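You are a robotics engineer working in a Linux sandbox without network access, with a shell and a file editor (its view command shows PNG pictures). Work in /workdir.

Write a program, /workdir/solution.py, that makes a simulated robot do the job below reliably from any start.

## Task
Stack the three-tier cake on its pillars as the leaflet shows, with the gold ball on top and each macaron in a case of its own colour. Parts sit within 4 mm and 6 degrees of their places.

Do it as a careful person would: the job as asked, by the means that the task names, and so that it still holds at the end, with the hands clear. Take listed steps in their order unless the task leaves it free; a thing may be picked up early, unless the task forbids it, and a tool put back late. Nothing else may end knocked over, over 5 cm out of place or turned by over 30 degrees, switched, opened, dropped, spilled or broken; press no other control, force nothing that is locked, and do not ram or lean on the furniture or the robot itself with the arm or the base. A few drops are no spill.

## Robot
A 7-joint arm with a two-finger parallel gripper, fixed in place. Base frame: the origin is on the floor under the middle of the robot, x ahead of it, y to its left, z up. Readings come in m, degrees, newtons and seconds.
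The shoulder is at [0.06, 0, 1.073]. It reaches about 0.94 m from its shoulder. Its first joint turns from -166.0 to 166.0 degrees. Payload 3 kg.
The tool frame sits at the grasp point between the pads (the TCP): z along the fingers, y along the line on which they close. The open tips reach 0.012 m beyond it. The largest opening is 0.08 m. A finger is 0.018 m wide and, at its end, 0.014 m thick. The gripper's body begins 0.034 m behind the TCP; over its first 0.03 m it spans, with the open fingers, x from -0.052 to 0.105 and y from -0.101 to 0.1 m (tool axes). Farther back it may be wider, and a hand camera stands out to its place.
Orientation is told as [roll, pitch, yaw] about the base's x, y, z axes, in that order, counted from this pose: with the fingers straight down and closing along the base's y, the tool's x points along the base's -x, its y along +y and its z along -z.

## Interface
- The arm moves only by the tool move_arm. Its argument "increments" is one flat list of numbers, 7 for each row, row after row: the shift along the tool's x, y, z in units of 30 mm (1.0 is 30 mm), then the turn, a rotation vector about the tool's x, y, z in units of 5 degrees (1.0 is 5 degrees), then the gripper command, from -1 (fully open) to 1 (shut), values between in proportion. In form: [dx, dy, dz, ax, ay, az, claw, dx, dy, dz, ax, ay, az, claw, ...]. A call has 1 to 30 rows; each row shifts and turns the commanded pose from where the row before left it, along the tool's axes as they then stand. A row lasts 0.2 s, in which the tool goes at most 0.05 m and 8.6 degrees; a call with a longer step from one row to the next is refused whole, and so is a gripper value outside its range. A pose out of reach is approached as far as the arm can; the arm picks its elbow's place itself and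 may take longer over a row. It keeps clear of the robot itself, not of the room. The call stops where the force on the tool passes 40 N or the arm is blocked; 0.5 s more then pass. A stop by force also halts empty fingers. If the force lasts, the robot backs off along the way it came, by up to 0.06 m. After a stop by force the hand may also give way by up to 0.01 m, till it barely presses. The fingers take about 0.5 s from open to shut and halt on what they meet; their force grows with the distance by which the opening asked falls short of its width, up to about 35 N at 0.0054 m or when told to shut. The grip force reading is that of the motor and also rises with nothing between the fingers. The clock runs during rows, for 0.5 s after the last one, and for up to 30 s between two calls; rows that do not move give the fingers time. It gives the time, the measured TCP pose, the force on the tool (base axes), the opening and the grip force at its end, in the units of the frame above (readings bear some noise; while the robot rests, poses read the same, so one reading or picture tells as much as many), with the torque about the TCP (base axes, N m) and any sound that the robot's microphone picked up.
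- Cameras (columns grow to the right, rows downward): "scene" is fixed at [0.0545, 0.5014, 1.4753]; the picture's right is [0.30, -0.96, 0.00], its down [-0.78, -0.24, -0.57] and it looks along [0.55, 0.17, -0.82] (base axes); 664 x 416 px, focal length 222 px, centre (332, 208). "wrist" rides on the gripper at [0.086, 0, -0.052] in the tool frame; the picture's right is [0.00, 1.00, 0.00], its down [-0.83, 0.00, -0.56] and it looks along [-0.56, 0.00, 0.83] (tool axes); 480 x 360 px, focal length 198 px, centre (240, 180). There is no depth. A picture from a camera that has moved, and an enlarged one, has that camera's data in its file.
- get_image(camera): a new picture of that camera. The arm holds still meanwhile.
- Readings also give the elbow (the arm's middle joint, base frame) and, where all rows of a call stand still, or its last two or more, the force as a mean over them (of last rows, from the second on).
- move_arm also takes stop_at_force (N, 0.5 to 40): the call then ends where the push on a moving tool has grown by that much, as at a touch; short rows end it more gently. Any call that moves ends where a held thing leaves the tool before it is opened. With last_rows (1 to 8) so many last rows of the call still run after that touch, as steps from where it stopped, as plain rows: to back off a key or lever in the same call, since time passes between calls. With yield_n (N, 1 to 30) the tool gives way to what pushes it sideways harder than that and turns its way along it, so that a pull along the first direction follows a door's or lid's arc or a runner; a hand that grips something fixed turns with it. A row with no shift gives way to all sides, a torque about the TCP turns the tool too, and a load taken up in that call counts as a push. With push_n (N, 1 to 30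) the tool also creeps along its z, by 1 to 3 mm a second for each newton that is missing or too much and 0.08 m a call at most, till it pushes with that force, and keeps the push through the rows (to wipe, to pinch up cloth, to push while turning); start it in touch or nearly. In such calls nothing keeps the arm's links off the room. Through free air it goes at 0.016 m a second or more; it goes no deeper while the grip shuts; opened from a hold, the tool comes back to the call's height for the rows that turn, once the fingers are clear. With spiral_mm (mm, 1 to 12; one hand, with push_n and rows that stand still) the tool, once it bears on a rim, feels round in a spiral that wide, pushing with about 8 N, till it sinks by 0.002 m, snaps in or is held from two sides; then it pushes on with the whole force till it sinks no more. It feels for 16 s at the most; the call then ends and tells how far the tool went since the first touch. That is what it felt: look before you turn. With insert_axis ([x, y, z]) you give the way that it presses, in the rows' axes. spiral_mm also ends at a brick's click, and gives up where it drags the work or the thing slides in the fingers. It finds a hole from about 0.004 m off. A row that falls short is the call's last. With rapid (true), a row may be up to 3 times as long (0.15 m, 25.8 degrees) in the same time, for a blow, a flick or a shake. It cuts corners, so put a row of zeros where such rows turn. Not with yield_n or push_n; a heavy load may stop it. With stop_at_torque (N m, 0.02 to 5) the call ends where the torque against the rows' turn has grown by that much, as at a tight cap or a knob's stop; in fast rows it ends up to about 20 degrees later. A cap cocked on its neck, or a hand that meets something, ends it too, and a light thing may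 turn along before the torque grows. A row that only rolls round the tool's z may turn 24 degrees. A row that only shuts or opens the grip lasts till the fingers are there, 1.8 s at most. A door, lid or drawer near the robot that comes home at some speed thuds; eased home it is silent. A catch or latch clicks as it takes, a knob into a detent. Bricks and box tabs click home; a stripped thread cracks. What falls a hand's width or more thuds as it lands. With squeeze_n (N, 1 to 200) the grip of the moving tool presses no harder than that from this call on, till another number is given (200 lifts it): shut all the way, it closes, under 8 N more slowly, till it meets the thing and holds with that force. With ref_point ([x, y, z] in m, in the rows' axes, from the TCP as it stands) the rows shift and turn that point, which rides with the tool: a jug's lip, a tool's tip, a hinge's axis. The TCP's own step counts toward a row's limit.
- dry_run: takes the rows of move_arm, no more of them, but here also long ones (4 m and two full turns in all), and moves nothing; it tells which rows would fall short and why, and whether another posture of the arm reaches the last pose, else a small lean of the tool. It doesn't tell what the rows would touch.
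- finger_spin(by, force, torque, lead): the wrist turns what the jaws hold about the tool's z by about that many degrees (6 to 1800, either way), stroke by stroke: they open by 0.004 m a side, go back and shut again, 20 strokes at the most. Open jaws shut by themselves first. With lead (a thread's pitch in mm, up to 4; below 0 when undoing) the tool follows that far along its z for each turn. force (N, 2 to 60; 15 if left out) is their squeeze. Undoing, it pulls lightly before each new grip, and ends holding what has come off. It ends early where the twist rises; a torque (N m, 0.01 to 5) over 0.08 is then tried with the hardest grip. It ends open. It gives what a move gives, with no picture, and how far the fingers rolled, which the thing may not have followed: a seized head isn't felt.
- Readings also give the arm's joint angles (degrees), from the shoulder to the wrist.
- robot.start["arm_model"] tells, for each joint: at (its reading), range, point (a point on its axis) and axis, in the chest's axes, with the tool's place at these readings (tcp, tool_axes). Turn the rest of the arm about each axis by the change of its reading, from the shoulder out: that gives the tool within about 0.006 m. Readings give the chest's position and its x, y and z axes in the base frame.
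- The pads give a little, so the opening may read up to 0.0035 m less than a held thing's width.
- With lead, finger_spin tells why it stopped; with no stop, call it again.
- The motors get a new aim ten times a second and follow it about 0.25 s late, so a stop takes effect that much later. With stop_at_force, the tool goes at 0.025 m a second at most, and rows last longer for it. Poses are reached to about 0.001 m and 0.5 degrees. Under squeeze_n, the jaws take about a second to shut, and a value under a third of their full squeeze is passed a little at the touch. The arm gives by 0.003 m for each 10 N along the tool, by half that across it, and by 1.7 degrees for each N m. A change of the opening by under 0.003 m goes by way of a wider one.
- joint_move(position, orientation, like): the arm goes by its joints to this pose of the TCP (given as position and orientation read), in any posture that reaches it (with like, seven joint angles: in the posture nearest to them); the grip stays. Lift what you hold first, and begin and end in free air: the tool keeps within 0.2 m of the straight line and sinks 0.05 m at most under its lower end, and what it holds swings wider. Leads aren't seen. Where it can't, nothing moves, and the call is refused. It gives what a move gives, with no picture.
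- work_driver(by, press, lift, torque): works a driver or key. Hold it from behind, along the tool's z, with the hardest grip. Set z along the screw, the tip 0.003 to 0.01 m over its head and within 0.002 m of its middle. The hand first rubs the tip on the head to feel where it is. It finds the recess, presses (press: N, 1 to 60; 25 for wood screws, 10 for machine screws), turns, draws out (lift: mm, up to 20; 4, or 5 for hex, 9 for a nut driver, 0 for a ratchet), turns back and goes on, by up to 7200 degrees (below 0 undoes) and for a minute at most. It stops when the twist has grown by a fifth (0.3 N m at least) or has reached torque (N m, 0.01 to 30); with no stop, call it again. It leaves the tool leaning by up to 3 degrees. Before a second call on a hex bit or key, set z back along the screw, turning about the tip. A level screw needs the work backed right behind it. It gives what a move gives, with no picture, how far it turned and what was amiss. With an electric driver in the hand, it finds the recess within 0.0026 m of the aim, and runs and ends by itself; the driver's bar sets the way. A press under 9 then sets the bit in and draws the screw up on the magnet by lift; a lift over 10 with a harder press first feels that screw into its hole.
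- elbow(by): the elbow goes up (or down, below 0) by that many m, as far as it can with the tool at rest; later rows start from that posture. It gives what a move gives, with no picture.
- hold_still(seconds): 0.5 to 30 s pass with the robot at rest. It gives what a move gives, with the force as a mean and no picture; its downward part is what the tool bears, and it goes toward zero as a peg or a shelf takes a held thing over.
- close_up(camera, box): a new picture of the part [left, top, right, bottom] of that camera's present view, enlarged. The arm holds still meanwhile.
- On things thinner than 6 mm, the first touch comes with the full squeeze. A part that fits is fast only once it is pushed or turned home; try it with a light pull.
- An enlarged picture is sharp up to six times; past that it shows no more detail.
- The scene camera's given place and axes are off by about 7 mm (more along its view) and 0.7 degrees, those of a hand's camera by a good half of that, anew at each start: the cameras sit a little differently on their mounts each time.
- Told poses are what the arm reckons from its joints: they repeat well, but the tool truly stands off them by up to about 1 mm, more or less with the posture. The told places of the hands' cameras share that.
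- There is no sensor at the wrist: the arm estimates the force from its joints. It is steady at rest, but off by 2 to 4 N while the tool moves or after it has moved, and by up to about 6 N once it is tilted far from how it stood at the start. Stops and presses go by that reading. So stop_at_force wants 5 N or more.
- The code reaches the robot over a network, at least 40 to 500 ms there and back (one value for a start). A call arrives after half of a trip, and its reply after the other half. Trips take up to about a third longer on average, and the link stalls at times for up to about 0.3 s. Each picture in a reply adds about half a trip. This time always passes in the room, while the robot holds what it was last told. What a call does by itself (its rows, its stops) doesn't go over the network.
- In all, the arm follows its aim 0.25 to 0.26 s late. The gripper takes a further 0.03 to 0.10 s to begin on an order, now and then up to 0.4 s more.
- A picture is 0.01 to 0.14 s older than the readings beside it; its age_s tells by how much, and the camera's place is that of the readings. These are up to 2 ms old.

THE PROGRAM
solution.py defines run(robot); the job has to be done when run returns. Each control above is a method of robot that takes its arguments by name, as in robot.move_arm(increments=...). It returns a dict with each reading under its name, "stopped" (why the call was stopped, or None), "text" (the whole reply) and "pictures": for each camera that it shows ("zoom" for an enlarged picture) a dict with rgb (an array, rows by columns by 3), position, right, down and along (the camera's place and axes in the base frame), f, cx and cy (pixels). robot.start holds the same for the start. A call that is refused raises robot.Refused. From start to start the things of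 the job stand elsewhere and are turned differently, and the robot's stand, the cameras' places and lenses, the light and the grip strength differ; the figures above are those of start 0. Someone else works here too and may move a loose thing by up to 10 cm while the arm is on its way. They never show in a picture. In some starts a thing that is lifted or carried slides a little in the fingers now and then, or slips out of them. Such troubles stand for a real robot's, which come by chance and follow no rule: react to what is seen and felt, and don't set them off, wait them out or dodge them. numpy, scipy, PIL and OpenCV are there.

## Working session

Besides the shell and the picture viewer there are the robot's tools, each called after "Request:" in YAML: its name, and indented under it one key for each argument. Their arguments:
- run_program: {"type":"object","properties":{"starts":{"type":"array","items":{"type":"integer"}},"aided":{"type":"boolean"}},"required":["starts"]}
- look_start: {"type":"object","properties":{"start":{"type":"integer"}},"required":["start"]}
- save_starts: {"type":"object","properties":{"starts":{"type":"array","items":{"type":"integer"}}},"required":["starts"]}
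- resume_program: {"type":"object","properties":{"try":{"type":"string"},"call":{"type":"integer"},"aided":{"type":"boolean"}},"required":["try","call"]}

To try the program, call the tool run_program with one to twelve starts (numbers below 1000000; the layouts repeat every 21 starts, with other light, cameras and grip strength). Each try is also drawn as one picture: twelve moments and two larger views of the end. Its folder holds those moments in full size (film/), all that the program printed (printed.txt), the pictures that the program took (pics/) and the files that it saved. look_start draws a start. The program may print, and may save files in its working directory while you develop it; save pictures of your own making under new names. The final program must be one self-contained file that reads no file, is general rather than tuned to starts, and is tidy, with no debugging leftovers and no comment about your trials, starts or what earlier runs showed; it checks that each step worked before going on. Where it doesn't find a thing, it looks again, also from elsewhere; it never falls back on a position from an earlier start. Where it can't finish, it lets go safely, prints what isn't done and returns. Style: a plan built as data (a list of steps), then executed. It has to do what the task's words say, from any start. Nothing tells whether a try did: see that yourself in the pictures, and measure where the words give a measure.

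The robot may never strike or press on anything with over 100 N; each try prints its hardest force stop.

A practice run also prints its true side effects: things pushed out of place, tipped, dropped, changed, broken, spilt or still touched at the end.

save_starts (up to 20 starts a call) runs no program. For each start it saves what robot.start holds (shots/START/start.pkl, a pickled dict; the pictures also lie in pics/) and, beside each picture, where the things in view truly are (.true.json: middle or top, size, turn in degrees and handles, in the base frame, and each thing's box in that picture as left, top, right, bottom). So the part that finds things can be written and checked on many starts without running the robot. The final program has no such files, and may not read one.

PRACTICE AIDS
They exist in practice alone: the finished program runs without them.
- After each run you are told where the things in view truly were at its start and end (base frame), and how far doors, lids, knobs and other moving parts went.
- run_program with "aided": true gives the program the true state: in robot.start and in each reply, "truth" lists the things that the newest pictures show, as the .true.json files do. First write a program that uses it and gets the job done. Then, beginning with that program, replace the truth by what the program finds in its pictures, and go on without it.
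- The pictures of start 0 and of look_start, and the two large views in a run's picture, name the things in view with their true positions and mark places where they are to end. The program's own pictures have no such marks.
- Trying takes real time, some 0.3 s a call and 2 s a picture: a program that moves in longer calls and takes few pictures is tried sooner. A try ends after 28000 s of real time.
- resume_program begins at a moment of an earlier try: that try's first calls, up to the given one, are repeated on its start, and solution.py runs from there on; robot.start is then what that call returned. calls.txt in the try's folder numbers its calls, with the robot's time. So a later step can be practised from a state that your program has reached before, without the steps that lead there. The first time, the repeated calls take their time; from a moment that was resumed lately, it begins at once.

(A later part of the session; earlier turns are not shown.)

```bash
cd /workdir && cat src/25_models.py src/30_motion.py
```

```text
# ------------------------------------------------------------------------------------------ shapes

@dataclass(frozen=True, eq=False)
class Grip:
    """A way to hold a part across a width, with the hand's pose and the offset it comes from in the part's frame.

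    The fingers come at one opening and let go at another. A lean marks a grip on a plate's rim from above,
    and a risk one that is only taken where the others are awkward.
    """
    pose: Pose
    width: float
    opening: float
    release: float
    squeeze: float
    lead_in: tuple = (0.0, 0.0, 0.0)
    lean: float = 0.0
    risk: float = 0.0

    def moved(self, by):
        return replace(self, pose=by @ self.pose, lead_in=by.R @ self.lead_in)


def pinch(height, pitch, depth=0.003):
    """The hand in a part's frame, with the pads' middle on the part's axis."""
    axes = hand_axes(0.0, pitch)
    return Pose(height * Z - depth * axes[:, 2], axes)


class Shape:
    """A kind of thing, of which the job has a count.

    Drums (radius, bottom, top, rounding) enclose it. Turns about its axis leave it the same, and so does turning it
    over where it is reversible. A part is seated in one of its grips; its spare grips only serve to move it on the
    counter, where it lies as in its resting pose. In the hand it may be off by its play, or have slid.
    """
    name, count, drums, turns, reversible = "", 1, (), range(0, 360, 15), False
    middle, size, width, core, resting = np.zeros(3), 0.0, 0.0, np.zeros(1), Pose()
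    grips, spare_grips = (), ()
    play, speed, hover, headroom = (1, 1, 2, 1, 1.5, 1), 0.18, 0.05, 0.022
    slides = (span(6, 2), [0], span(12, 1.5), [0], span(14, 2), [0])

    @cached_property
    def symmetries(self):
        sides = [Pose()] + [Pose(2 * self.middle, turn(Y, 180))] * self.reversible
        return [side @ spin(yaw) for side in sides for yaw in self.turns]

    def variants(self, pose):
        return [pose @ symmetry for symmetry in self.symmetries]

    def centred(self, point, axis):
        return Pose(point, pointing(axis)) @ Pose(-self.middle)

    def all_of(self, grips):
        return [grip.moved(symmetry) for grip in grips for symmetry in self.symmetries]

    def solids(self, pose):
        return [Drum(pose, *drum) for drum in self.drums]

    @cached_property
    def skin(self):
        return np.vstack([circle(radius - (rounding if z in (bottom, top) else 0), z, 24 if radius > 0.03 else 8)
                          for radius, bottom, top, rounding in self.drums
                          for z in np.linspace(bottom, top, 3 + int((top - bottom) / 0.02))])


class Macaron(Shape):
    RADIUS, HEIGHT = 0.0207, 0.024
    SHELL = [(0.012, 0.012), (0.0165, 0.0108), (0.0202, 0.0075), (RADIUS, 0.0049), (0.0201, 0.0032)]
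    BODY = revolved([(radius, 0.012 + side * z) for radius, z in SHELL for side in (-1, 1)])
    drums, middle, size, width = [(RADIUS, 0.0, HEIGHT, 0.007)], HEIGHT / 2 * Z, 0.024, 2 * RADIUS
    count, reversible, headroom, play = 2, True, 0.09, (2, 1, 2, 1.5, 3, 1.5)

    def __init__(self, colour):
        self.name, self.colour = f"{colour} macaron", colour
        self.grips = self.spare_grips = [
            Grip(pinch(0.0075 + 0.0127 * np.cos(np.radians(45 - abs(pitch))), pitch), 2 * self.RADIUS, 0.058, 0.051, 12)
            for pitch in range(-50, 51, 10)]

    def edges(self, view, pose):
        outline, eye = outline_edge(view, pose, self.BODY, self.colour), pose.inverse(view.pose.p) - self.middle
        radius, z = self.SHELL[-1]
        filling = circle_edge(view, pose, self.middle + np.sign(eye[2]) * z * Z, radius, self.colour)
        facing = np.sum(unit(flat(filling.points)) * unit(eye + self.middle - filling.points), axis=1) > 0.45
        return [outline.where(np.abs(outline.points[:, 2] - self.middle[2]) > 0.0045),
                filling.where(facing & (view.pixel_size(pose.p) < 0.0005))]


class Pillar(Shape):
    count, reversible = 4, True
    slides = (span(6, 2), [0], span(27, 1.5), [0], span(14, 2), [0])

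    def __init__(self, name, radius, length, colour):
        self.name, self.radius, self.length, self.colour = name, radius, length, colour
        self.drums, self.middle, self.size = [(radius, 0.0, length, 0.003)], length / 2 * Z, length / 2
        self.width, self.core = 2 * radius, np.linspace(-1, 1, 9) * (length / 2 - radius)
        self.body = revolved([(radius - 0.002, 0.0), (radius, 0.003), (radius, length - 0.003), (radius - 0.002, length)])
        self.resting = Pose(radius * Z, turn(Y, 90)) @ Pose(-self.middle)
        self.grips = [self.grip(pinch(length - 0.019 + abs(pitch) * 1e-4, pitch)) for pitch in (0, -15, 15, -25, 25, -35, -45)]
        self.grips += [self.shallow_grip(length - 0.022, pitch) for pitch in (-45, 65)]
        self.spare_grips = [self.shallow_grip(share * length, pitch) for share in (0.25, 0.5, 0.75) for pitch in (-90, -75, -60, -45, 65)]

    def grip(self, pose, risk=0.0):
        return Grip(pose, 2 * self.radius, 2 * self.radius + 0.013, 2 * self.radius + 0.01, 25, risk=risk)

    def shallow_grip(self, height, pitch):
        """A grip that keeps the fingers' corners off the counter on which the pillar lies."""
        along, across, _ = np.abs(heading(pitch))
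        return self.grip(pinch(height, pitch, FINGER_TIP + (0.0013 + 0.009 * along - self.radius) / across), 1.5)

    def edges(self, view, pose):
        ends = [circle_edge(view, pose, z * Z, self.radius - 0.002, "colour", 1, 32) for z, side in ((0.0, -1), (self.length, 1))
                if side * unit(view.pose.p - pose(z * Z)) @ pose.axis > 0.4]
        return [outline_edge(view, pose, self.body, "colour", 120)] + ends


class Ball(Shape):
    RADIUS, CENTRE, STICK = 0.016, 0.056, 0.003
    name, colour, middle, size, width = "gold ball", "gold", CENTRE * Z, 0.06, 2 * RADIUS
    drums = [(RADIUS, CENTRE - RADIUS, CENTRE + RADIUS, RADIUS), (STICK, 0.0, CENTRE, 0.002)]
    STICK_BODY = revolved([(0.001, 0.0), (STICK, 0.004), (STICK, CENTRE - RADIUS + 0.004)])
    play, resting = (2, 1, 3, 3, 3, 3), Pose(RADIUS * Z, turn(Y, 76.0)) @ Pose(-CENTRE * Z)

    def __init__(self):
        """The hand camera can tell how the stick slants only in a grip that is nearly in line with it."""
        self.grips = [self.grip(pinch(self.CENTRE, pitch, 0.005)) for pitch in range(0, -36, -5)]
        self.spare_grips = []
        for yaw, pitch in itertools.product(range(0, 360, 10), (-26, -13, 0, 13, 26, 35, 44)):
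            for depth, risk in ((0.005, 0.0), (0.008, 2.0)):
                pose = self.resting.inverse @ spin(yaw) @ pinch(self.RADIUS, pitch, depth)
                if clearance(np.outer(np.linspace(0.0, 0.04, 21), Z), finger_solids(pose, 2 * self.RADIUS)) > self.STICK + 0.0005:
                    self.spare_grips.append(self.grip(pose, risk))
                    break

    def grip(self, pose, risk=0.0):
        return Grip(pose, 2 * self.RADIUS, 0.043, 0.041, 20, risk=risk)

    def edges(self, view, pose):
        eye = pose.inverse(view.pose.p) - self.middle
        share = self.RADIUS / np.linalg.norm(eye)
        rim = self.middle + self.RADIUS * circle(np.sqrt(1 - share ** 2), share, 60) @ swing(Z, eye).T
        return [outline_edge(view, pose, rim, "gold", 60), outline_edge(view, pose, self.STICK_BODY, "light", 60)]


class Tier(Shape):
    """A cake with gold-ringed sockets in its top."""
    turns = range(0, 360, 90)

    def __init__(self, name, radius, height, socket_circle, ring):
        self.name, self.radius, self.height, self.ring = name, radius, height, ring
        self.sockets = circle(socket_circle, height, 4 if socket_circle else 1)
        self.middle, self.drums = height / 2 * Z, [(socket_circle + 0.02, height - 0.001, height, 0.0)]

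    def socket_edges(self, view, pose):
        if unit(view.pose.p - pose(self.height * Z)) @ pose.axis < 0.3:
            return []
        return [circle_edge(view, pose, centre, radius, "warm", falls, 32)
                for centre in self.sockets for radius, falls in zip(self.ring, (-1, 1))]

    edges = socket_edges


class BottomTier(Tier):
    BOARD, BOARD_TOP = 0.148, 0.012
    CASE_CIRCLE, CASE_RADIUS, CASE_FLOOR, CASE_TOP = 0.1173, 0.025, 0.012, 0.0185

    def __init__(self, *measures):
        super().__init__(*measures)
        self.size = self.BOARD
        self.drums = [(self.BOARD, 0.0, self.BOARD_TOP, 0.0), (self.radius, 0.0, self.height, 0.003)]

    def edges(self, view, pose):
        board = revolved([(self.BOARD, 0.0), (self.BOARD, self.BOARD_TOP)], 180)
        return self.socket_edges(view, pose) + [outline_edge(view, pose, board, "gold", 160)]


class UpperTier(Tier):
    """A cake on a plate that has a rim of sixteen flats, and four cups for feet."""
    RIM_BOTTOM, RIM_TOP, RIM_WALL, FOOT, FLAT = 0.014, 0.0297, 0.003, 0.0115, 22.5
    speed, hover = 0.12, 0.055
    slides = (span(9, 3), [0], span(6, 3), span(18, 3), span(12, 3), span(4, 4))

    def __init__(self, *measures, rim, foot_circle, lean, bite, heavy):
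        """A heavy tier sags in a grip on its rim; it is carried with a finger under its plate."""
        super().__init__(*measures)
        self.rim, self.size, self.feet, self.heavy = rim, rim + 0.005, circle(foot_circle, 0.0, 4), heavy
        self.drums = [(foot_circle + self.FOOT, 0.0, self.RIM_BOTTOM, 0.0), (rim, self.RIM_BOTTOM, self.RIM_TOP, 0.0),
                      (self.radius, self.RIM_BOTTOM, self.height, 0.005)]
        self.cake = revolved([(self.radius, self.RIM_TOP)] + [
            (self.radius - inset, self.height - drop) for inset, drop in ((0, 0.005), (0.0015, 0.0015), (0.005, 0))], 90)
        self.spare_grips = [self.rim_grip(lean, bite, side).moved(spin(direction - 90))
                            for direction in np.arange(self.FLAT / 2, 90, self.FLAT) for side in (0, 180)]
        self.grips = [self.level_grip(side).moved(spin(direction - 90))
                      for direction in (15, 45, 75) for side in (0, 180)] if heavy else self.spare_grips

    def rim_grip(self, lean, bite, side):
        """The hand astride the rim, leaning outward so that the inner finger clears the cake."""
        axes, slope = turn(X, -lean) @ hand_axes(side), np.radians(lean)
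        width, along = (self.RIM_WALL + bite * np.sin(slope)) / np.cos(slope), axes[:, 2]
        inner_edge = np.array([0.0, self.rim - self.RIM_WALL, self.RIM_TOP])
        pose = Pose(inner_edge + (width / 2 + 0.0013) * np.cross(X, along) + (bite - FINGER_TIP) * along, axes)
        return Grip(pose, width, width + 0.004, width + 0.004, 14, (0.0, 0.016 * np.tan(slope) - 0.003, 0.016), lean)

    def level_grip(self, side):
        """The hand level, one finger under the plate and one on its rim."""
        pose = Pose([0.0, self.radius + 0.0035 + FINGER_TIP, (self.RIM_BOTTOM + self.RIM_TOP) / 2], turn(X, -90) @ hand_axes(side))
        return Grip(pose, self.RIM_TOP - self.RIM_BOTTOM, 0.025, 0.023, 200, (0.0, 0.03, 0.0))

    @property
    def surface(self):
        """Points on the rim and on the cake's side, and their normals."""
        rings = [(self.rim, z, 1.0, 0.0) for z in np.arange(self.RIM_BOTTOM + 0.003, self.RIM_TOP, 0.0012)]
        rings += [(radius, self.RIM_TOP, 0.0, 1.0) for radius in np.linspace(self.rim - self.RIM_WALL, self.rim, 6)]
        rings += [(self.radius, z, 1.0, 0.0) for z in np.arange(self.RIM_TOP, self.height - 0.004, 0.0015)]
        return revolved([ring[:2] for ring in rings], 180), revolved([ring[2:] for ring in rings], 180)

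    def edges(self, view, pose):
        wall = circle_edge(view, pose, self.RIM_BOTTOM * Z, self.rim - 0.0007, "colour", 1, 120)
        facing = np.sum(unit(flat(wall.points)) * unit(pose.inverse(view.pose.p) - wall.points), axis=1) > 0.25
        cake = outline_edge(view, pose, self.cake, "colour", 160)
        return self.socket_edges(view, pose) + [wall.where(facing), cake.where(cake.points[:, 2] > self.RIM_TOP + 0.003)] + [
            circle_edge(view, pose, self.RIM_TOP * Z, radius, "light", falls, 120)
            for radius, falls in ((self.rim, 1), (self.rim - self.RIM_WALL, -1))]


class Feet(Shape):
    """The cups under an upper tier's plate."""

    def __init__(self, tier):
        self.tier, self.middle = tier, tier.middle
        self.foot = revolved([(tier.FOOT, 0.0), (tier.FOOT, tier.RIM_BOTTOM + 0.003)], 36)

    def solids(self, pose):
        return self.tier.solids(pose)[1:] + [Drum(pose @ Pose(foot), self.tier.FOOT, 0.0, 0.02) for foot in self.tier.feet]

    def edges(self, view, pose):
        return [outline_edge(view, pose, self.foot + foot, "colour", 60) for foot in self.tier.feet]


class Rack(Shape):
    """The wooden block that holds the pillars, long ones in one row and short ones in the other."""
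    LOW, HIGH, FLOOR = (-0.112, -0.046, 0.0), (0.112, 0.046, 0.031), 0.006
    COLUMNS, ROW, BALL_HOLE = (-0.046, 0.0, 0.046, 0.092), 0.027, -0.093
    name, middle, size = "rack", 0.03 * Z, 0.13

    def solids(self, pose):
        return [Block(pose, self.LOW, self.HIGH)]

    def edges(self, view, pose):
        return [outline_edge(view, pose, np.array(list(itertools.product(*zip(self.LOW, self.HIGH)))), "wood", 160)]

    def stock(self):
        return [(shape, Pose([x, side * self.ROW, self.FLOOR])) for shape, side in ((LONG, -1), (SHORT, 1)) for x in self.COLUMNS]


class Leaflet(Shape):
    """A leaning sheet: x runs along its foot and y up its face."""
    WIDTH, HEIGHT = 0.42, 0.33

    def solids(self, pose):
        return [Block(pose, (-self.WIDTH / 2, 0.0, -0.12), (self.WIDTH / 2, self.HEIGHT, 0.0))]

    def edges(self, view, pose):
        sheet = np.array([(x * self.WIDTH / 2, y, 0.0) for x in (-1, 1) for y in (0.008, 0.2)])
        edge = outline_edge(view, pose, sheet, "light", 200)
        return [edge.where(np.abs(edge.points[:, 0]) > self.WIDTH / 2 - 1e-6)]


class Brink(Shape):
    """A stretch of the counter's edge: x runs along it and y inward."""

    def __init__(self, first, last):
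        self.points = np.outer(np.linspace(first, last, 160), X)

    def edges(self, view, pose):
        along = unit(view.project(pose(self.points + 1e-3 * X)) - view.project(pose(self.points)))
        return [Edge(view, self.points, along[:, ::-1] * [-1, 1], "light")]


MACARONS = {colour: Macaron(colour) for colour in ("pink", "teal", "yellow")}
LONG, SHORT = Pillar("long pillar", 0.008, 0.110, "white"), Pillar("short pillar", 0.007, 0.092, "gold")
BOTTOM = BottomTier("bottom tier", 0.09, 0.072, 0.0467, (0.0094, 0.0116))
SOCKETS = Tier("sockets", 0.09, 0.072, 0.0467, (0.0094, 0.0116))
MIDDLE = UpperTier("middle tier", 0.06, 0.068, 0.034, (0.0084, 0.0106),
                   rim=0.082, foot_circle=0.0467, lean=20.0, bite=0.0095, heavy=True)
TOP = UpperTier("top tier", 0.037, 0.060, 0.0, (0.0044, 0.0066),
                rim=0.058, foot_circle=0.034, lean=23.0, bite=0.011, heavy=False)
BALL, RACK, LEAFLET = Ball(), Rack(), Leaflet()


@dataclass(eq=False)
class Thing:
    shape: Shape
    pose: Pose

    @property
    def middle(self):
        return self.pose(self.shape.middle)

    @property
    def solids(self):
        return self.shape.solids(self.pose)

    @property
    def way_out(self):
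        """The direction in which it is lifted: along its axis where it stands in a hole."""
        return self.pose.axis if self.shape in (LONG, SHORT, BALL) and self.pose.lean < 20 else Z


def solids_of(things):
    return [solid for thing in things for solid in thing.solids]


# -------------------------------------------------------------------------------------- kinematics

def azimuth(point):
    return float(bearing(point - SHOULDER))


def angles_round(axis, a, b):
    """The turns about axes from directions a to directions b, which are square to them."""
    return np.degrees(np.arctan2(np.sum(axis * np.cross(a, b), axis=-1), np.sum(a * b, axis=-1)))


def spun(a, axis, angles):
    """Directions turned about axes that are square to them."""
    cos, sin, _ = heading(angles).T[..., None]
    return cos * a + sin * np.cross(axis, a)


class Postures:
    """The arm's joint angles and links for tool poses, to rank them before the robot is asked.

    The elbow is straight over the line from shoulder to wrist, or swivelled round it; the angles hold for the former.
    """
    UPPER_ARM, FOREARM, WRIST_OFFSET, HAND, LINK_RADIUS = 0.3266, 0.3928, 0.088, 0.21, 0.06
    SHOULDER_BEND, WRIST_BEND = 14.6, 12.1
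    FOREARM_BALLS = ((0.37, 0.0), (0.3, 0.0), (0.22, 0.0), (0.15, 0.05), (0.075, 0.06), (0.0, 0.075), (0.0, 0.0))
    LOW, HIGH = np.array([[-158, -93, -158, 34, -158, -27, -205], [158, 93, 158, 168, 158, 173, 115]])

    def __init__(self, poses, swivel=0.0):
        R = np.array([pose.R for pose in poses])
        fingers = R[:, :, 2]
        wrist = flange = np.array([pose.p for pose in poses]) - self.HAND * fingers - SHOULDER
        for _ in range(4):
            reach, out = np.clip(np.linalg.norm(wrist, axis=1), 0.1, 0.719), unit(wrist)
            at_shoulder, at_wrist = (np.degrees(np.arccos((reach ** 2 + a ** 2 - b ** 2) / (2 * reach * a)))
                                     for a, b in itertools.permutations((self.UPPER_ARM, self.FOREARM)))
            side = spun(unit(np.cross(Z, out)), out, swivel)
            along = spun(out, side, at_wrist + self.WRIST_BEND)
            hinge = unit(np.cross(along, fingers))
            hinge[np.sum(hinge * side, axis=1) < -0.85] *= -1
            wrist = flange - self.WRIST_OFFSET * np.cross(fingers, hinge)
        lift = np.degrees(np.arccos(out[:, 2])) - at_shoulder - self.SHOULDER_BEND
        self.angles = np.column_stack([
            bearing(out), lift, 0 * lift, at_shoulder + at_wrist + self.SHOULDER_BEND + self.WRIST_BEND, angles_round(along, side, hinge),
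            angles_round(hinge, along, fingers), wrap(angles_round(fingers, hinge, R[:, :, 1]) + 45.0) - 45.0])
        self.links = SHOULDER + np.stack([wrist - back * along + aside * hinge for back, aside in self.FOREARM_BALLS] + [flange], axis=1)

    @property
    def strain(self):
        """Grows as a posture nears a joint's limit, full stretch or the wrist's singular line; infinite past a limit."""
        q = self.angles
        room = np.minimum(q - self.LOW, self.HIGH - q)
        return (np.square(np.maximum(1 - room / 25, 0)).sum(axis=1) + 4 * np.square(np.maximum(1 - np.abs(q[:, 5]) / 25, 0))
                + np.square(q[:, 4] / 110) + np.where(room.min(axis=1) < 0, np.inf, 0.0))


def winding(pose):
    """The hand's yaw, counted on past a half turn as the wrist's range has it."""
    q = Postures([pose]).angles[0]
    by_joints = q[0] - q[4] - q[6]
    return by_joints + wrap(bearing(-swing(pose.axis, -Z) @ pose.R[:, 0]) - by_joints)


def line(start, goal, step=0.02):
    """Poses on a straight way on which the wrist doesn't wind past its limits and a load stays level."""
    yaw = winding(goal) - winding(start)
    unwound = Pose(goal.p, turn(Z, -yaw) @ goal.R)
    distance, angle = start.gap(unwound)
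    count = max(1, int(np.ceil(max(distance / step, max(angle, abs(yaw)) / 10))))
    poses = [start.toward(unwound, k / count) for k in range(1, count + 1)]
    return [pose.turned(turn(Z, yaw * k / count), pose.p) for k, pose in enumerate(poses, 1)]


# --------------------------------------------------------------------------------------------- arm

class Arm:
    """Moves the tool along lists of poses and keeps track of the pose last commanded."""

    def __init__(self, robot):
        self.robot = robot
        self.claw = max(-1.0, 1 - 2 * robot.start["opening"] / FULL_OPENING)
        self.held_width = 0.0
        self.read(robot.start)
        self.aim, self.readings = self.pose, 1

    def read(self, reply):
        R = Rotation.from_euler("xyz", reply["orientation"], degrees=True).as_matrix()
        self.pose = Pose(reply["position"], R @ FINGERS_DOWN)
        self.opening, self.joints = reply["opening"], np.array(reply["joint angles"])
        self.force = np.array(reply["ft_force"])

    def rows(self, path):
        return [float(v) for a, b in zip([self.aim] + path, path)
                for v in (*(a.R.T @ (b.p - a.p) / 0.03), *(turn_vector(a.R.T @ b.R) / 5), self.claw)]

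    def can_follow(self, path):
        picks = np.unique(np.linspace(0, len(path) - 1, 30).round().astype(int))
        try:
            return "would fall short" not in self.robot.dry_run(increments=self.rows([path[k] for k in picks]))
        except self.robot.Refused:
            return False

    def paced(self, path, speed):
        """One pose for each row, starting and ending gently."""
        knots = [self.aim] + path
        efforts = [max(d / (0.2 * speed), a / min(8.0, 50 * speed), 1e-9)
                   for d, a in (p.gap(q) for p, q in zip(knots, path))]
        marks = np.concatenate([[0.0], np.cumsum(efforts)])
        count = int(np.ceil(marks[-1])) + (2 if marks[-1] > 1 else 0)
        pace = np.minimum(np.minimum(np.arange(1, count + 1), np.arange(count, 0, -1)), 2.5) if count > 3 else np.ones(count)
        places = np.interp(np.cumsum(pace) / pace.sum() * marks[-1], marks, np.arange(len(knots)))
        legs = np.minimum(places.astype(int), len(path) - 1)
        return [knots[leg].toward(knots[leg + 1], place - leg) for leg, place in zip(legs, places)]

    def follow(self, path, speed=0.18, rest=0, **options):
        """Runs through the poses; gives the reason where the robot stopped early."""
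        poses = self.paced(path, speed)
        poses += [poses[-1]] * rest
        for first in range(0, len(poses), 30):
            chunk = poses[first:first + 30]
            reply = self.robot.move_arm(increments=self.rows(chunk), **options)
            self.read(reply)
            self.aim, self.readings = (self.pose, 1) if reply["stopped"] else (chunk[-1], self.readings)
            if self.held_width and (self.opening < 0.4 * self.held_width or "left the tool" in str(reply["stopped"])):
                raise Slipped("it slipped from the fingers")
            if reply["stopped"]:
                return reply["stopped"]
        self.readings = min(self.readings + 1, 4)
        self.aim = self.aim.toward(self.pose, 1.0 if self.aim.gap(self.pose)[0] > 0.004 else 1 / self.readings)
        return None

    def move(self, path, speed=0.18, rest=0):
        stopped = self.follow(path, speed, rest)
        if stopped:
            raise Trouble(f"the arm was stopped: {stopped}")

    def touch(self, goal, force, speed=0.025):
        """Goes straight toward a pose and tells whether the tool met something first."""
        return self.follow([goal], speed, stop_at_force=force) is not None

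    def feel_to(self, goal, speed=0.025):
        """Goes gently to a pose that should be free."""
        self.touch(goal, 7.0, speed)
        if self.pose.gap(goal)[0] > 0.003:
            raise Trouble("the fingers met something on the way")

    def right_elbow(self, by_joints):
        """Undoes the swivel that the elbow gathers on the way; going by the joints does it fully, but sways the tool."""
        if abs(self.joints[2]) < 20:
            return
        like = Postures([self.aim]).angles[0]
        if by_joints and np.abs(like - self.joints)[3:].max() < 45:
            orientation = Rotation.from_matrix(self.aim.R @ FINGERS_DOWN).as_euler("xyz", degrees=True)
            with suppress(self.robot.Refused):
                self.read(self.robot.joint_move(position=self.aim.p.tolist(), orientation=orientation.tolist(), like=like.tolist()))
                self.aim, self.readings = self.pose, 1
        else:
            with suppress(self.robot.Refused):
                self.read(self.robot.elbow(by=0.3))

    def set_opening(self, width, shift=np.zeros(3), **options):
        self.claw = float(np.clip(1 - 2 * width / FULL_OPENING, -1, 1))
        self.read(self.robot.move_arm(increments=self.rows([self.aim.shifted(shift)]), **options))
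        self.aim = self.aim.shifted(shift)

    def squeeze(self, force):
        """Shuts the fingers with at most that force and gives it time to build up."""
        self.set_opening(0.0, squeeze_n=force)
        self.read(self.robot.move_arm(increments=self.rows([self.aim] * 4)))
```

```bash
cd /workdir && cat src/40_find.py src/50_scene.py src/60_hand.py
```

```text
# ----------------------------------------------------------------------------------------- finders

def chart_below(view, height, step=0.002):
    """A map of what a view shows steeply enough."""
    drop = view.pose.p[2] - height
    return Map(flat(view.pose.p) + height * Z, min(1.2 * drop + 0.03, 0.55), step)


def spot_cake(view, counter):
    """Where a large blue disc stands on gold, roughly."""
    chart = Map(flat(SHOULDER) + (counter + 0.05) * Z, 1.0, 0.005)
    blue, shown = chart.draw(view, "blue")
    gold = chart.draw(view, "gold")[0] * shown
    score = np.minimum(chart.mean(blue * shown > 0.5, 0, 0.08), 1.5 * chart.mean(gold > 0.5, 0.095, 0.16))
    return [flat(p) + counter * Z for p, _ in chart.peaks([score], 0.22, 0.3, 1)]


def spot_sockets(tier, view, chart, least=0.45):
    """Poses at which a tier's four dark sockets show on a map at the height of its top."""
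    light, shown = chart.draw(view, "light")
    inner, outer = tier.ring
    darkness = np.tanh(2 * (chart.mean(light, inner, outer + 0.002) - chart.mean(light, 0, inner - 0.003))) * shown
    darkness = cv2.GaussianBlur(np.sqrt(np.maximum(darkness, 0)), (0, 0), 0.0012 / chart.step)
    yaws = range(0, 90, 3)
    scores = [np.prod([slid_image(darkness, turn(Z, yaw) @ socket / chart.step) for socket in tier.sockets], axis=0) ** 0.5
              for yaw in yaws]
    return [upright(p - tier.height * Z, yaws[k]) for p, k in chart.peaks(scores, least, 0.08, 2)]


def spot_discs(view, colour, height, radius, cake):
    """Where patches of a colour and size lie off the cake board."""
    chart = chart_below(view, height)
    tint = np.prod(chart.draw(view, colour), axis=0) * (np.linalg.norm(flat(chart.points - cake.p), axis=2) > BOTTOM.BOARD + 0.004)
    score = chart.mean(tint, 0, radius) - 2.4 * chart.mean(tint, 1.7 * radius + 0.01, 1.7 * radius + 0.018)
    return [p for p, _ in chart.peaks([score], 0.3, 2.6 * radius, 16)]


def spot_slate(view, counter):
    """Points of the counter that something flat and dark covers."""
    chart = chart_below(view, counter, 0.01)
    light, shown = chart.draw(view, "light")
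    return chart.points[chart.mean((light < -0.4) * shown * (chart.draw(view, "blue")[0] < 0.3), 0, 0.025) > 0.8]


def spot_rack(view, counter):
    chart = chart_below(view, counter + 0.025, 0.004)
    wood = np.prod(chart.draw(view, "wood"), axis=0)
    length, width, _ = np.subtract(RACK.HIGH, RACK.LOW)
    yaws = range(0, 180, 4)
    scores = [2.2 * chart.bar(wood, yaw, length, width) - 2.0 * chart.bar(wood, yaw, length + 0.04, width + 0.04) for yaw in yaws]
    return [upright(flat(p) + counter * Z, yaws[k]) for p, k in chart.peaks(scores, 0.25, 0.15, 2)]


def evidence_of(shape, view, height, known):
    """A picture of how much each pixel looks like the middle of a part; known things count as unseen."""
    width = shape.width * view.f / (view.pose.p[2] - height)
    tint = cv2.GaussianBlur(view.channel(shape.colour), (0, 0), width / 7)
    evidence = tint * np.max([view.standing_out(scale * width, len(shape.core) > 1) for scale in (1.0, 1.6)], axis=0)
    for thing in known:
        cv2.fillConvexPoly(evidence, cv2.convexHull(np.int32(view.project(thing.pose(thing.shape.skin)))), UNSEEN)
    return np.where(view.channel("free") > 0, evidence, np.float32(UNSEEN))


def spot_strays(shape, views, centre, known, is_free, most=5):
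    """Poses at which a part stands out in all views, however it lies in the free space over a point of the counter."""
    pictures = [evidence_of(shape, view, centre[2] + 0.03, known) for view in views]

    def evidence(points):
        grids = (np.float32(view.project(points)).reshape(len(points), -1, 2) for view in views)
        seen = [cv2.remap(picture, grid, None, cv2.INTER_LINEAR, borderValue=UNSEEN) for picture, grid in zip(pictures, grids)]
        return (np.prod(np.add(seen, 0.1), axis=0) ** (1 / len(views))).reshape(points.shape[:-1])

    cells = centre + np.stack(np.meshgrid(span(0.25, 0.004), span(0.25, 0.004), np.arange(0.008, 0.33, 0.004)), axis=-1)
    scores = evidence(cells).ravel()
    cells = cells.reshape(-1, 3)[np.argsort(-scores)[:min(20000, np.sum(scores > 0.4))]]
    cells = cells[is_free(cells)][:1500] if len(cells) else cells
    axes, found = directions(600)[:300 if len(shape.core) > 1 else 1], []
    if len(cells):
        cores = cells[:, None, None] + axes[:, None] * shape.core[:, None]
        scores = (evidence(cores) * (cores[..., 2] > centre[2])).mean(axis=2)
        while len(found) < most and scores.max() > 0.4:
            cell, axis = np.unravel_index(scores.argmax(), scores.shape)
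            found.append(shape.centred(cells[cell], axes[axis]))
            scores[clearance(cells[:, None], shape.solids(found[-1])) < 0.006] = 0
    return found


def measure_stray(shape, views, guess, solids):
    """Measures a part of which little more than the place is known."""
    gauge = Gauge(shape, views, solids)
    if len(shape.core) == 1 and not isinstance(shape, Tier):
        axes = directions(90)[:45 if shape.reversible else 90]
        guess = gauge.hunt(guess, (3, 3, 3, 0, 0, 0), (0.003,), 500)
        guess = max((shape.centred(guess(shape.middle), axis) for axis in axes), key=lambda pose: gauge.contrast(pose, 0.002))
    return gauge.fit(gauge.hunt(guess, (4, 4, 4, 7, 7, 7)), (4, 4, 4, 6, 6, 6))


def measure_rack(view, guess, solids):
    """The rack's pose, turned so that its row of gold pillars is where the picture has it."""
    gauge = Gauge(RACK, [view], solids)
    start = gauge.search(guess, (span(9, 3), span(9, 3), [0], [0], [0], span(6, 2)), 0.003)
    pose, support = gauge.fit(guess, (10, 10, 0, 0, 0, 6), start=start)

    def gold_row(candidate):
        tops = np.array([(candidate @ place)(z * Z) for shape, place in RACK.stock() if shape is SHORT for z in (0.07, 0.08, 0.09)])
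        return view.sample("yellow", view.project(tops)).mean()

    return max((pose, pose @ spin(180)), key=gold_row), support


def measure_loose(shape, views, guess, solids, reach=0.009):
    """Measures a part that rests near a guessed pose."""
    gauge, shifts = Gauge(shape, views, solids), span(reach * 1e3, 1.5)
    start = gauge.search(guess, (shifts, shifts, [0], [0], [0], [0]), 0.0015)
    if isinstance(shape, Tier):
        return gauge.fit(guess, (10, 10, 1, 0.7, 0.7, 4 * (len(shape.sockets) > 1)), start=start)
    return gauge.fit(guess, (10, 10, 2.5, 5, 5, 5), start=start)


def measure_ball(views, centre, solids):
    """Measures a ball that lies on its stick, whichever way that points."""
    axes = turn(Y, 74.0)
    guess, gauge = Pose(centre - axes @ BALL.middle, axes), Gauge(BALL, views, solids)
    poses = [guess.turned(turn(Z, yaw), centre) for yaw in range(0, 360, 20)]
    starts = [gauge.search(pose, (span(4, 2), span(4, 2), [0], [0], [0], span(10, 2.5)), 0.0015) for pose in poses]
    ranked = sorted((gauge.changed(pose, start) for pose, start in zip(poses, starts)), key=gauge.contrast)
    return max((gauge.fit(pose, (10, 10, 2.5, 4, 4, 8)) for pose in ranked[-2:]), key=lambda found: found[1])


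def measure_feet(tier, views, pose, solids):
    """The tier's pose, turned to where low views show its feet."""
    gauge = Gauge(Feet(tier), views, solids)
    guess = max((pose @ spin(yaw) for yaw in np.arange(-45, 45, 2.0)), key=lambda p: gauge.contrast(p, 0.001))
    seen, support = gauge.fit(guess, (0.7, 0.7, 0.5, 0, 0, 3), (0.0015, 0.0008))
    return pose @ spin(seen.yaw - pose.yaw), support


def landmarks(views):
    """Points in space of the features that two views share."""
    sift, seen, points = cv2.SIFT_create(1500, contrastThreshold=0.015), [], [np.zeros((0, 3))]
    for view in views:
        grey, free = (cv2.resize(np.uint8(image), None, fx=2, fy=2, interpolation=cv2.INTER_CUBIC)
                      for image in (view.rgb.mean(axis=2), view.channel("free")))
        keys, marks = sift.detectAndCompute(grey, free)
        if len(keys) > 10:
            seen.append((view.pose.p, view.ray((np.array([key.pt for key in keys]) - 0.5) / 2), marks))
    for (a, rays_a, marks_a), (b, rays_b, marks_b) in itertools.combinations(seen, 2):
        pairs = np.array([(m.queryIdx, m.trainIdx) for m, n in cv2.BFMatcher().knnMatch(marks_a, marks_b, k=2)
                          if m.distance < 0.8 * n.distance], int).reshape(-1, 2)
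        u, v = rays_a[pairs[:, 0]], rays_b[pairs[:, 1]]
        normal = np.cross(u, v)
        size = np.maximum(np.sum(normal * normal, axis=1), 1e-9)
        s, t = (np.sum(np.cross(b - a, ray) * normal, axis=1) / size for ray in (v, u))
        p, q = a + s[:, None] * u, b + t[:, None] * v
        points.append(((p + q) / 2)[(np.linalg.norm(p - q, axis=1) < 0.003) & (size > 0.02) & (s > 0.1) & (t > 0.1)])
    return np.vstack(points)


def find_leaflet(views, cake):
    """The pose of the steep, printed sheet behind the cake, or None."""
    points = landmarks(views)
    points = points[(points[:, 2] > cake.p[2] + 0.025) & (np.linalg.norm(flat(points - cake.p), axis=1) > 0.17)]
    if len(points) < 40:
        return None
    a, b, c = points[np.random.default_rng(0).integers(len(points), size=(3, 1500))]
    normals = unit(np.cross(b - a, c - a))
    on_plane = np.abs(normals @ points.T - np.sum(normals * a, axis=1)[:, None]) < 0.004
    points = points[on_plane[np.argmax(on_plane.sum(axis=1) * (np.linalg.norm(flat(normals), axis=1) > 0.6))]]
    if len(points) < 40:
        return None
    middle = points.mean(axis=0)
    normal = np.linalg.svd(points - middle, full_matrices=False)[2][2]
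    normal = normal * np.sign(normal @ (SHOULDER - middle))
    along = unit(np.cross(Z, normal))
    up = np.cross(normal, along)
    guess = Pose(middle - up * (middle[2] - cake.p[2]) / up[2], np.column_stack([along, up, normal]))
    gauge = Gauge(LEAFLET, views, frame=guess.R)
    return gauge.changed(guess, gauge.search(guess, (span(120, 2), [0], [0], [0], [0], [0]), 0.004))


def find_brink(views, solids, origin, yaws, stretch):
    """The clearest edge of the counter that has one of these directions, some way out from a point on the counter."""
    found = []
    for yaw, distance in itertools.product(yaws, (0.2, 0.35, 0.5)):
        guess = upright(origin - distance * heading(yaw + 90), yaw)
        gauge = Gauge(Brink(*stretch), views, solids, guess.R)
        turns = span(8, 1) if len(yaws) > 1 else [0]
        found.append(gauge.changed(guess, gauge.search(guess, ([0], span(80, 4), [0], [0], [0], turns), 0.006)))
    best = max(found, key=lambda pose: gauge.contrast(pose, 0.006))
    pose, support = Gauge(gauge.shape, views, solids, best.R).fit(best, (0, 6, 0, 0, 0, len(yaws) > 1), (0.008, 0.004))
    return pose if support > 0.4 else None


def calibrate(lens, views, cake):
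    """Finds how the hand camera sits, and with it the bottom tier, from views of the sockets."""
    traces, clear = [], 0
    for view in views:
        gauge = Gauge(SOCKETS, [view])
        for rough in spot_sockets(BOTTOM, view, Map(cake(BOTTOM.height * Z), 0.1, 0.001), 0.2)[:1]:
            rough = upright(rough.p, cake.yaw + wrap(rough.yaw - cake.yaw, 90))
            seen, support = gauge.fit(rough, (9, 9, 9, 1, 1, 3), (0.002, 0.0012, 0.0007))
            if support > 0.7:
                traces, clear = traces + [(edge, trace(edge, seen, 0.0006)) for edge in gauge.edges(seen)], clear + 1
    if clear < 4:
        raise Trouble("the bottom tier's sockets aren't clear in the pictures")

    def apply(values):
        lens.mount = Pose(values[:3] / 1e3, turn(values[3:6]))
        return upright(cake.p + values[6:9] / 1e3, cake.yaw + values[9])

    doubt, values = np.array([4, 4, 6, 0.4, 0.4, 0.4, 50, 50, 50, 10]), np.zeros(10)
    for near in (5.0, 0.4):
        values = least_squares(lambda v: np.r_[misses(apply(v), traces), 0.3 * v / doubt], values,
                               loss="soft_l1", f_scale=near).x
    if np.median(np.abs(misses(apply(values), traces))) > 0.4:
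        raise Trouble("the views of the bottom tier disagree")
    return apply(values)


def counter_colour(view, centre):
    points = np.vstack([circle(radius, 0.0, 120) for radius in np.arange(0.165, 0.25, 0.01)]) + centre
    pixels = view.project(points)
    u, v = pixels[view.shows(pixels)].round().astype(int).T
    colours = view.rgb[v, u]
    colours = colours[colours.sum(axis=1) > np.percentile(colours.sum(axis=1), 35)]
    return np.float32(np.median(colours, axis=0))


def read_cases(view, cake):
    """The colour of each of the six cases and its place on the bottom tier; yellow is what is neither pink nor teal."""
    def tints(first):
        places = BOTTOM.CASE_CIRCLE * heading(first + 60.0 * np.arange(6)) + BOTTOM.CASE_FLOOR * Z
        pixels = view.project(cake(places[:, None] + circle(0.012, 0.0, 12)))
        return places, np.array([view.sample(colour, pixels).mean(axis=1) for colour in ("pink", "teal")])

    places, shares = max((tints(first) for first in (15.0, 45.0)), key=lambda found: found[1].sum())
    colours = [("pink", "teal")[share.argmax()] if share.max() > 0.3 else "yellow" for share in shares.T]
    if any(colours.count(colour) != 2 for colour in MACARONS):
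        raise Trouble("the cases' colours aren't clear")
    return list(zip(colours, places))


# ------------------------------------------------------------------------------------------- scene

class Scene:
    """What stands where. The first of the built and of the racked things carries the others."""

    def __init__(self, start):
        self.counter = USUAL_COUNTER_HEIGHT
        self.fixtures = [Drum(Pose(start["pictures"]["scene"]["position"]), 0.05, -0.02, 0.3)]
        self.built, self.racked, self.loose = [], [], []
        self.front = self.side = None
        self.covered = []

    @property
    def cake(self):
        return self.built[0].pose

    def tier(self, shape):
        return next(thing for thing in self.built if thing.shape is shape)

    def solids(self, *without):
        return self.fixtures + solids_of(thing for thing in self.built + self.racked + self.loose if thing not in without)

    def above_counter(self, points):
        """Distances from the counter, which ends at its front edge once that is known."""
        height = points[..., 2] - self.counter
        return signed_distance(np.array([height, -self.front.inverse(points)[..., 1]])) if self.front else height

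    def free_spots(self, thing, keep_off=()):
        """Some places on the counter, well apart, where a part can be put down; the near, roomy and well reached first."""
        chart = Map(self.cake.p, 0.6, 0.01)
        spots = chart.points
        room = clearance(spots[:, :, None] + 0.01 * Z, self.solids(thing) + self.covered + list(keep_off), 0.2) - thing.shape.size
        inside = np.minimum(self.front.inverse(spots)[..., 1], self.side.inverse(spots)[..., 1])
        way, reach = (np.linalg.norm(flat(spots - point), axis=2) for point in (thing.middle, SHOULDER))
        scores = 2 - 0.4 * way - np.abs(reach - 0.55) + 4 * np.minimum(room, 0.07) + 2 * np.minimum(inside, 0.11)
        return [spot for spot, _ in chart.peaks([scores * (room > 0.012) * (inside > 0.06) * (inside < 0.4)], 0.0, 0.07, 5)]

    def parts(self, shape):
        return [thing for thing in self.racked + self.loose if thing.shape is shape]

    def forget(self, thing):
        for group in (self.built, self.racked, self.loose):
            if thing in group:
                group.remove(thing)

    @staticmethod
    def carry(group, pose):
        change = pose @ group[0].pose.inverse
        for thing in group:
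            thing.pose = change @ thing.pose

    def note_edges(self, views):
        """The counter's edge toward the robot, its end on the left of the cake, and where it is covered."""
        cake, solids = self.cake.p, self.solids()
        self.front = find_brink(views, solids, cake, azimuth(cake) - 90 + span(45, 15), (-0.5, 0.5))
        if self.front:
            self.side = find_brink(views, solids, self.front(self.front.inverse(cake) * X), [self.front.yaw - 90], (-0.25, -0.01))
        if not self.side:
            raise Trouble("the counter's edges aren't clear in the pictures")
        dark = np.unique(np.round(np.vstack([spot_slate(view, self.counter) for view in views]) / 0.02), axis=0) * 0.02
        self.covered = [Drum(Pose(p), 0.02, -0.02, 0.02) for p in dark if min(e.inverse(p)[1] for e in (self.front, self.side)) > 0.02]

    def note_rack(self, view):
        solids = self.fixtures + solids_of(self.built)
        for guess in spot_rack(view, self.counter):
            corners = guess(box_skin(*zip(RACK.LOW, RACK.HIGH), 1.0))
            if view.shows(view.project(corners)).all() and apart(guess.p, self.cake.p) > BOTTOM.BOARD + 0.03:
                pose, support = measure_rack(view, guess, solids)
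                if support > 0.5 and self.racked:
                    self.carry(self.racked, pose)
                elif support > 0.5:
                    self.racked = [Thing(RACK, pose)] + [Thing(shape, pose @ place) for shape, place in RACK.stock()]

    def sightings(self, view):
        """The parts on the counter that a view shows."""
        solids = self.fixtures + solids_of(self.built + self.racked)

        def free(point):
            return apart(point, SHOULDER) < 0.98 and not hidden(point[None], view.pose.p, solids, 0.005)[0]

        def spots(colour, height, radius):
            return [flat(p) + self.counter * Z for p in spot_discs(view, colour, self.counter + height, radius, self.cake) if free(p)]

        found = [(MIDDLE, *measure_loose(MIDDLE, [view], pose, solids), 0.33)
                 for pose in spot_sockets(MIDDLE, view, chart_below(view, self.counter + MIDDLE.height)) if free(pose(MIDDLE.middle))]
        found += [(TOP, *measure_loose(TOP, [view], upright(p), solids, 0.015), 0.45) for p in spots("blue", 0.05, 0.03)]
        for colour, shape in MACARONS.items():
            found += [(shape, *measure_loose(shape, [view], upright(p), solids), 0.33) for p in spots(colour, 0.018, 0.013)]
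        found += [(BALL, *measure_ball([view], p + BALL.RADIUS * Z, solids), 0.7) for p in spots("gold", BALL.RADIUS, 0.011)]
        return [Thing(shape, pose) for shape, pose, support, least in sorted(found, key=lambda entry: entry[3] - entry[2])
                if support > least and view.shows(view.project(pose(shape.skin))).mean() > 0.85]

    def gone(self, thing, view):
        """Whether a view shows a thing's place plainly, but not the thing."""
        points, solids = thing.pose(thing.shape.skin), self.solids(thing)
        in_plain_view = (angle_between(view.pose.p - thing.middle, Z) < 40 and view.shows(view.project(points)).all()
                         and hidden(points, view.pose.p, solids).mean() < 0.3)
        return in_plain_view and Gauge(thing.shape, [view], solids).fit(thing.pose, (2, 2, 2, 2, 2, 2))[1] < 0.4

    def note(self, view):
        """Brings the loose things and the rack up to date with a view; where two would overlap, the larger or newer counts."""
        self.note_rack(view)
        things = self.sightings(view) + [thing for thing in self.loose if not self.gone(thing, view)]
        self.loose = []
        for thing in sorted(things, key=lambda thing: not isinstance(thing.shape, Tier)):
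            if clearance(thing.middle[None], solids_of(self.racked[:1] + self.loose)) > 0.006:
                self.loose.append(thing)

# -------------------------------------------------------------------------------------------- hand

class Hand:
    """Plans and makes the moves of the hand, its camera and what it holds, clear of the scene."""

    def __init__(self, robot, scene):
        self.robot, self.scene, self.arm = robot, scene, Arm(robot)
        self.lens = Lens(np.median(robot.start["pictures"]["wrist"]["rgb"].reshape(-1, 3), axis=0))
        self.held = self.grip = None

    @property
    def load(self):
        """The held part where it is now; its pose in self.held is in the tool's frame."""
        return Thing(self.held.shape, self.arm.pose @ self.held.pose)

    def skin(self):
        load = [self.held.pose(self.held.shape.skin)] if self.held else []
        return np.vstack([HAND_SKIN, finger_skin(self.arm.opening)] + load)

    def room(self, poses, skin, solids, floor=0.0):
        """How far the skin stays from the solids, and from a floor over the counter, in each pose."""
        points = np.array([pose(skin) for pose in poses]).reshape(-1, len(skin), 3)
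        return np.minimum(clearance(points, solids), self.scene.above_counter(points).min(axis=1) - floor)

    def elbow_room(self, poses, solids):
        """How far the arm's links stay from the solids and the counter, however the elbow swivels on the way."""
        links = np.concatenate([Postures(poses, swivel).links for swivel in (-30, 0, 30)], axis=1)
        return np.minimum(clearance(links, solids, 0.12), self.scene.above_counter(links).min(axis=1)) - Postures.LINK_RADIUS

    def rate(self, poses, opening, solids):
        """The cost of working in each pose with the fingers at an opening."""
        costs = Postures(poses).strain + np.square(np.degrees(np.arccos(np.clip([-pose.axis[2] for pose in poses], -1, 1))) / 45)
        for gauge, least, ample in ((lambda left: self.room(left, finger_skin(opening), solids, -0.001), 0.001, 0.008),
                                    (lambda left: self.room(left, HAND_SKIN, solids), 0.003, 0.025),
                                    (lambda left: self.elbow_room(left, solids), 0.005, 0.04)):
            left = np.flatnonzero(np.isfinite(costs))
            if len(left):
                room = gauge([poses[k] for k in left])
                costs[left] += np.where(room > least, 3 * np.square(np.maximum(1 - room / ample, 0)), np.inf)
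        return costs

    def detour(self, poses):
        """How long the way to each pose is, roughly."""
        q = Postures([self.arm.aim] + poses).angles
        return np.linalg.norm([pose.p - self.arm.aim.p for pose in poses], axis=1) / 0.5 + np.abs(q[1:, 6] - q[0, 6]) / 300

    def routes(self, goal, margin):
        """Ways that clear the scene: the straight one, and the lowest ones up, across and down, some of them bowed."""
        start, skin, solids = self.arm.aim, self.skin(), self.scene.solids()

        def room(poses, floor=0.0):
            return np.minimum(self.room(poses, skin, solids, floor), self.elbow_room(poses, solids))

        def raised(end, height, pull):
            radius = apart(end.p, SHOULDER)
            outward = np.clip(radius - pull, min(radius, 0.42), max(radius, 0.68)) - radius
            return end.shifted(max(height - end.p[2], 0) * Z + outward * unit(flat(end.p - SHOULDER)))

        ends = np.minimum(room([start, goal]), margin) - 0.003
        direct = line(start, goal)
        distance, angle = start.gap(goal)
        floor, least = (0.0, ends.min()) if distance < 0.03 and angle < 15 else (0.03, margin)
        if room(direct, floor).min() > least:
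            yield direct
        for pull in (0.0, 0.08, -0.06, 0.18):
            for height in np.arange(min(start.p[2], goal.p[2]), CEILING + 0.02, 0.02):
                a, b = (raised(end, height, pull) for end in (start, goal))
                legs = line(start, a), line(a, b), line(b, goal)
                if room([a] + legs[1], 0.03).min() > margin and all(room(leg).min() > end for leg, end in zip(legs[::2], ends)):
                    yield legs[0] + legs[1] + legs[2]
                    break

    def travel(self, goal):
        """Goes to a pose; ways that strain the arm are tried last."""
        arm, speed = self.arm, self.held.shape.speed if self.held else Shape.speed
        for margin, easy in ((0.02, True), (0.008, True), (0.012, False)):
            for path in self.routes(goal, margin):
                if np.isfinite(Postures(path).strain).all() == easy and arm.can_follow(path):
                    arm.move(path, speed, rest=2)
                    return arm.right_elbow(not self.held and self.room([goal], self.skin(), self.scene.solids())[0] > 0.04)
        raise NoWay("there is no clear way to the next pose")

    def picture(self):
        return View(self.robot.get_image(camera="wrist")["pictures"]["wrist"], self.lens, self.arm.opening)

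    def close_up(self, *things):
        """An enlarged picture of the part of the view that holds the things."""
        camera = self.arm.pose @ CAMERA @ self.lens.mount
        whole = self.robot.start["pictures"]["wrist"]
        size = np.array(whole["rgb"].shape[1::-1])
        local = camera.inverse(np.vstack([thing.pose(thing.shape.skin) for thing in things]))
        pixels = np.clip(size / 2 + whole["f"] * local[:, :2] / np.maximum(local[:, 2:], 0.01), 0, size)
        margin = 0.014 * whole["f"] / max(np.median(local[:, 2]), 0.08)
        half = size / 2 * np.clip(((np.ptp(pixels, axis=0) + 2 * margin) / size).max(), 1 / 6, 1)
        centre = np.clip((pixels.min(axis=0) + pixels.max(axis=0)) / 2, half, size - half)
        reply = self.robot.close_up(camera="wrist", box=[int(round(v)) for v in (*(centre - half), *(centre + half))])
        return View(reply["pictures"]["zoom"], self.lens, self.arm.opening)

    def look_at(self, thing, distance=0.22, slant=18.0, avoid=None):
        """Brings the camera to where it has a free view of a thing, if asked from another side than before."""
        point, solids, poses, costs = thing.middle, self.scene.solids(), [], []
        for spin, off_axis, steeper, farther in itertools.product(range(-90, 200, 30), (12, 26, 42, 56), (-12, 0, 8), (1.0, 1.35)):
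            yaw, angle = azimuth(point) + spin, slant + steeper
            back = np.cos(np.radians(angle)) * Z - np.sin(np.radians(angle)) * heading(yaw)
            poses.append(camera_at(point + distance * farther * back, hand_axes(yaw, off_axis - angle)))
            costs.append(abs(steeper) * slant / 700 + farther + abs(off_axis - 26) / 50
                         + (2 * (angle_between(back, avoid - point) < 15) if avoid is not None else 0))
        costs = np.array(costs) + self.detour(poses) + Postures(poses).strain
        room = np.minimum(self.room(poses, self.skin(), solids), self.elbow_room(poses, solids))
        costs[(room < 0.022) | (np.array([pose.p[2] for pose in poses]) > CEILING)] = np.inf
        marks, others, order = thing.pose(thing.shape.skin[::3]), self.scene.solids(thing), cheapest(costs, 60)
        for k in order:
            costs[k] += 6 * hidden(marks, poses[k](CAMERA.p), others).mean()
        self.travel_to_any([poses[k] for k in sorted(order, key=costs.__getitem__)[:5]])

    def travel_to_any(self, goals):
        """Goes to the first of the poses to which there is a way, and gives its number."""
        for number, goal in enumerate(goals):
            try:
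                self.travel(goal)
                return number
            except NoWay:
                continue
        raise NoWay("there is no clear way to the next pose")
```

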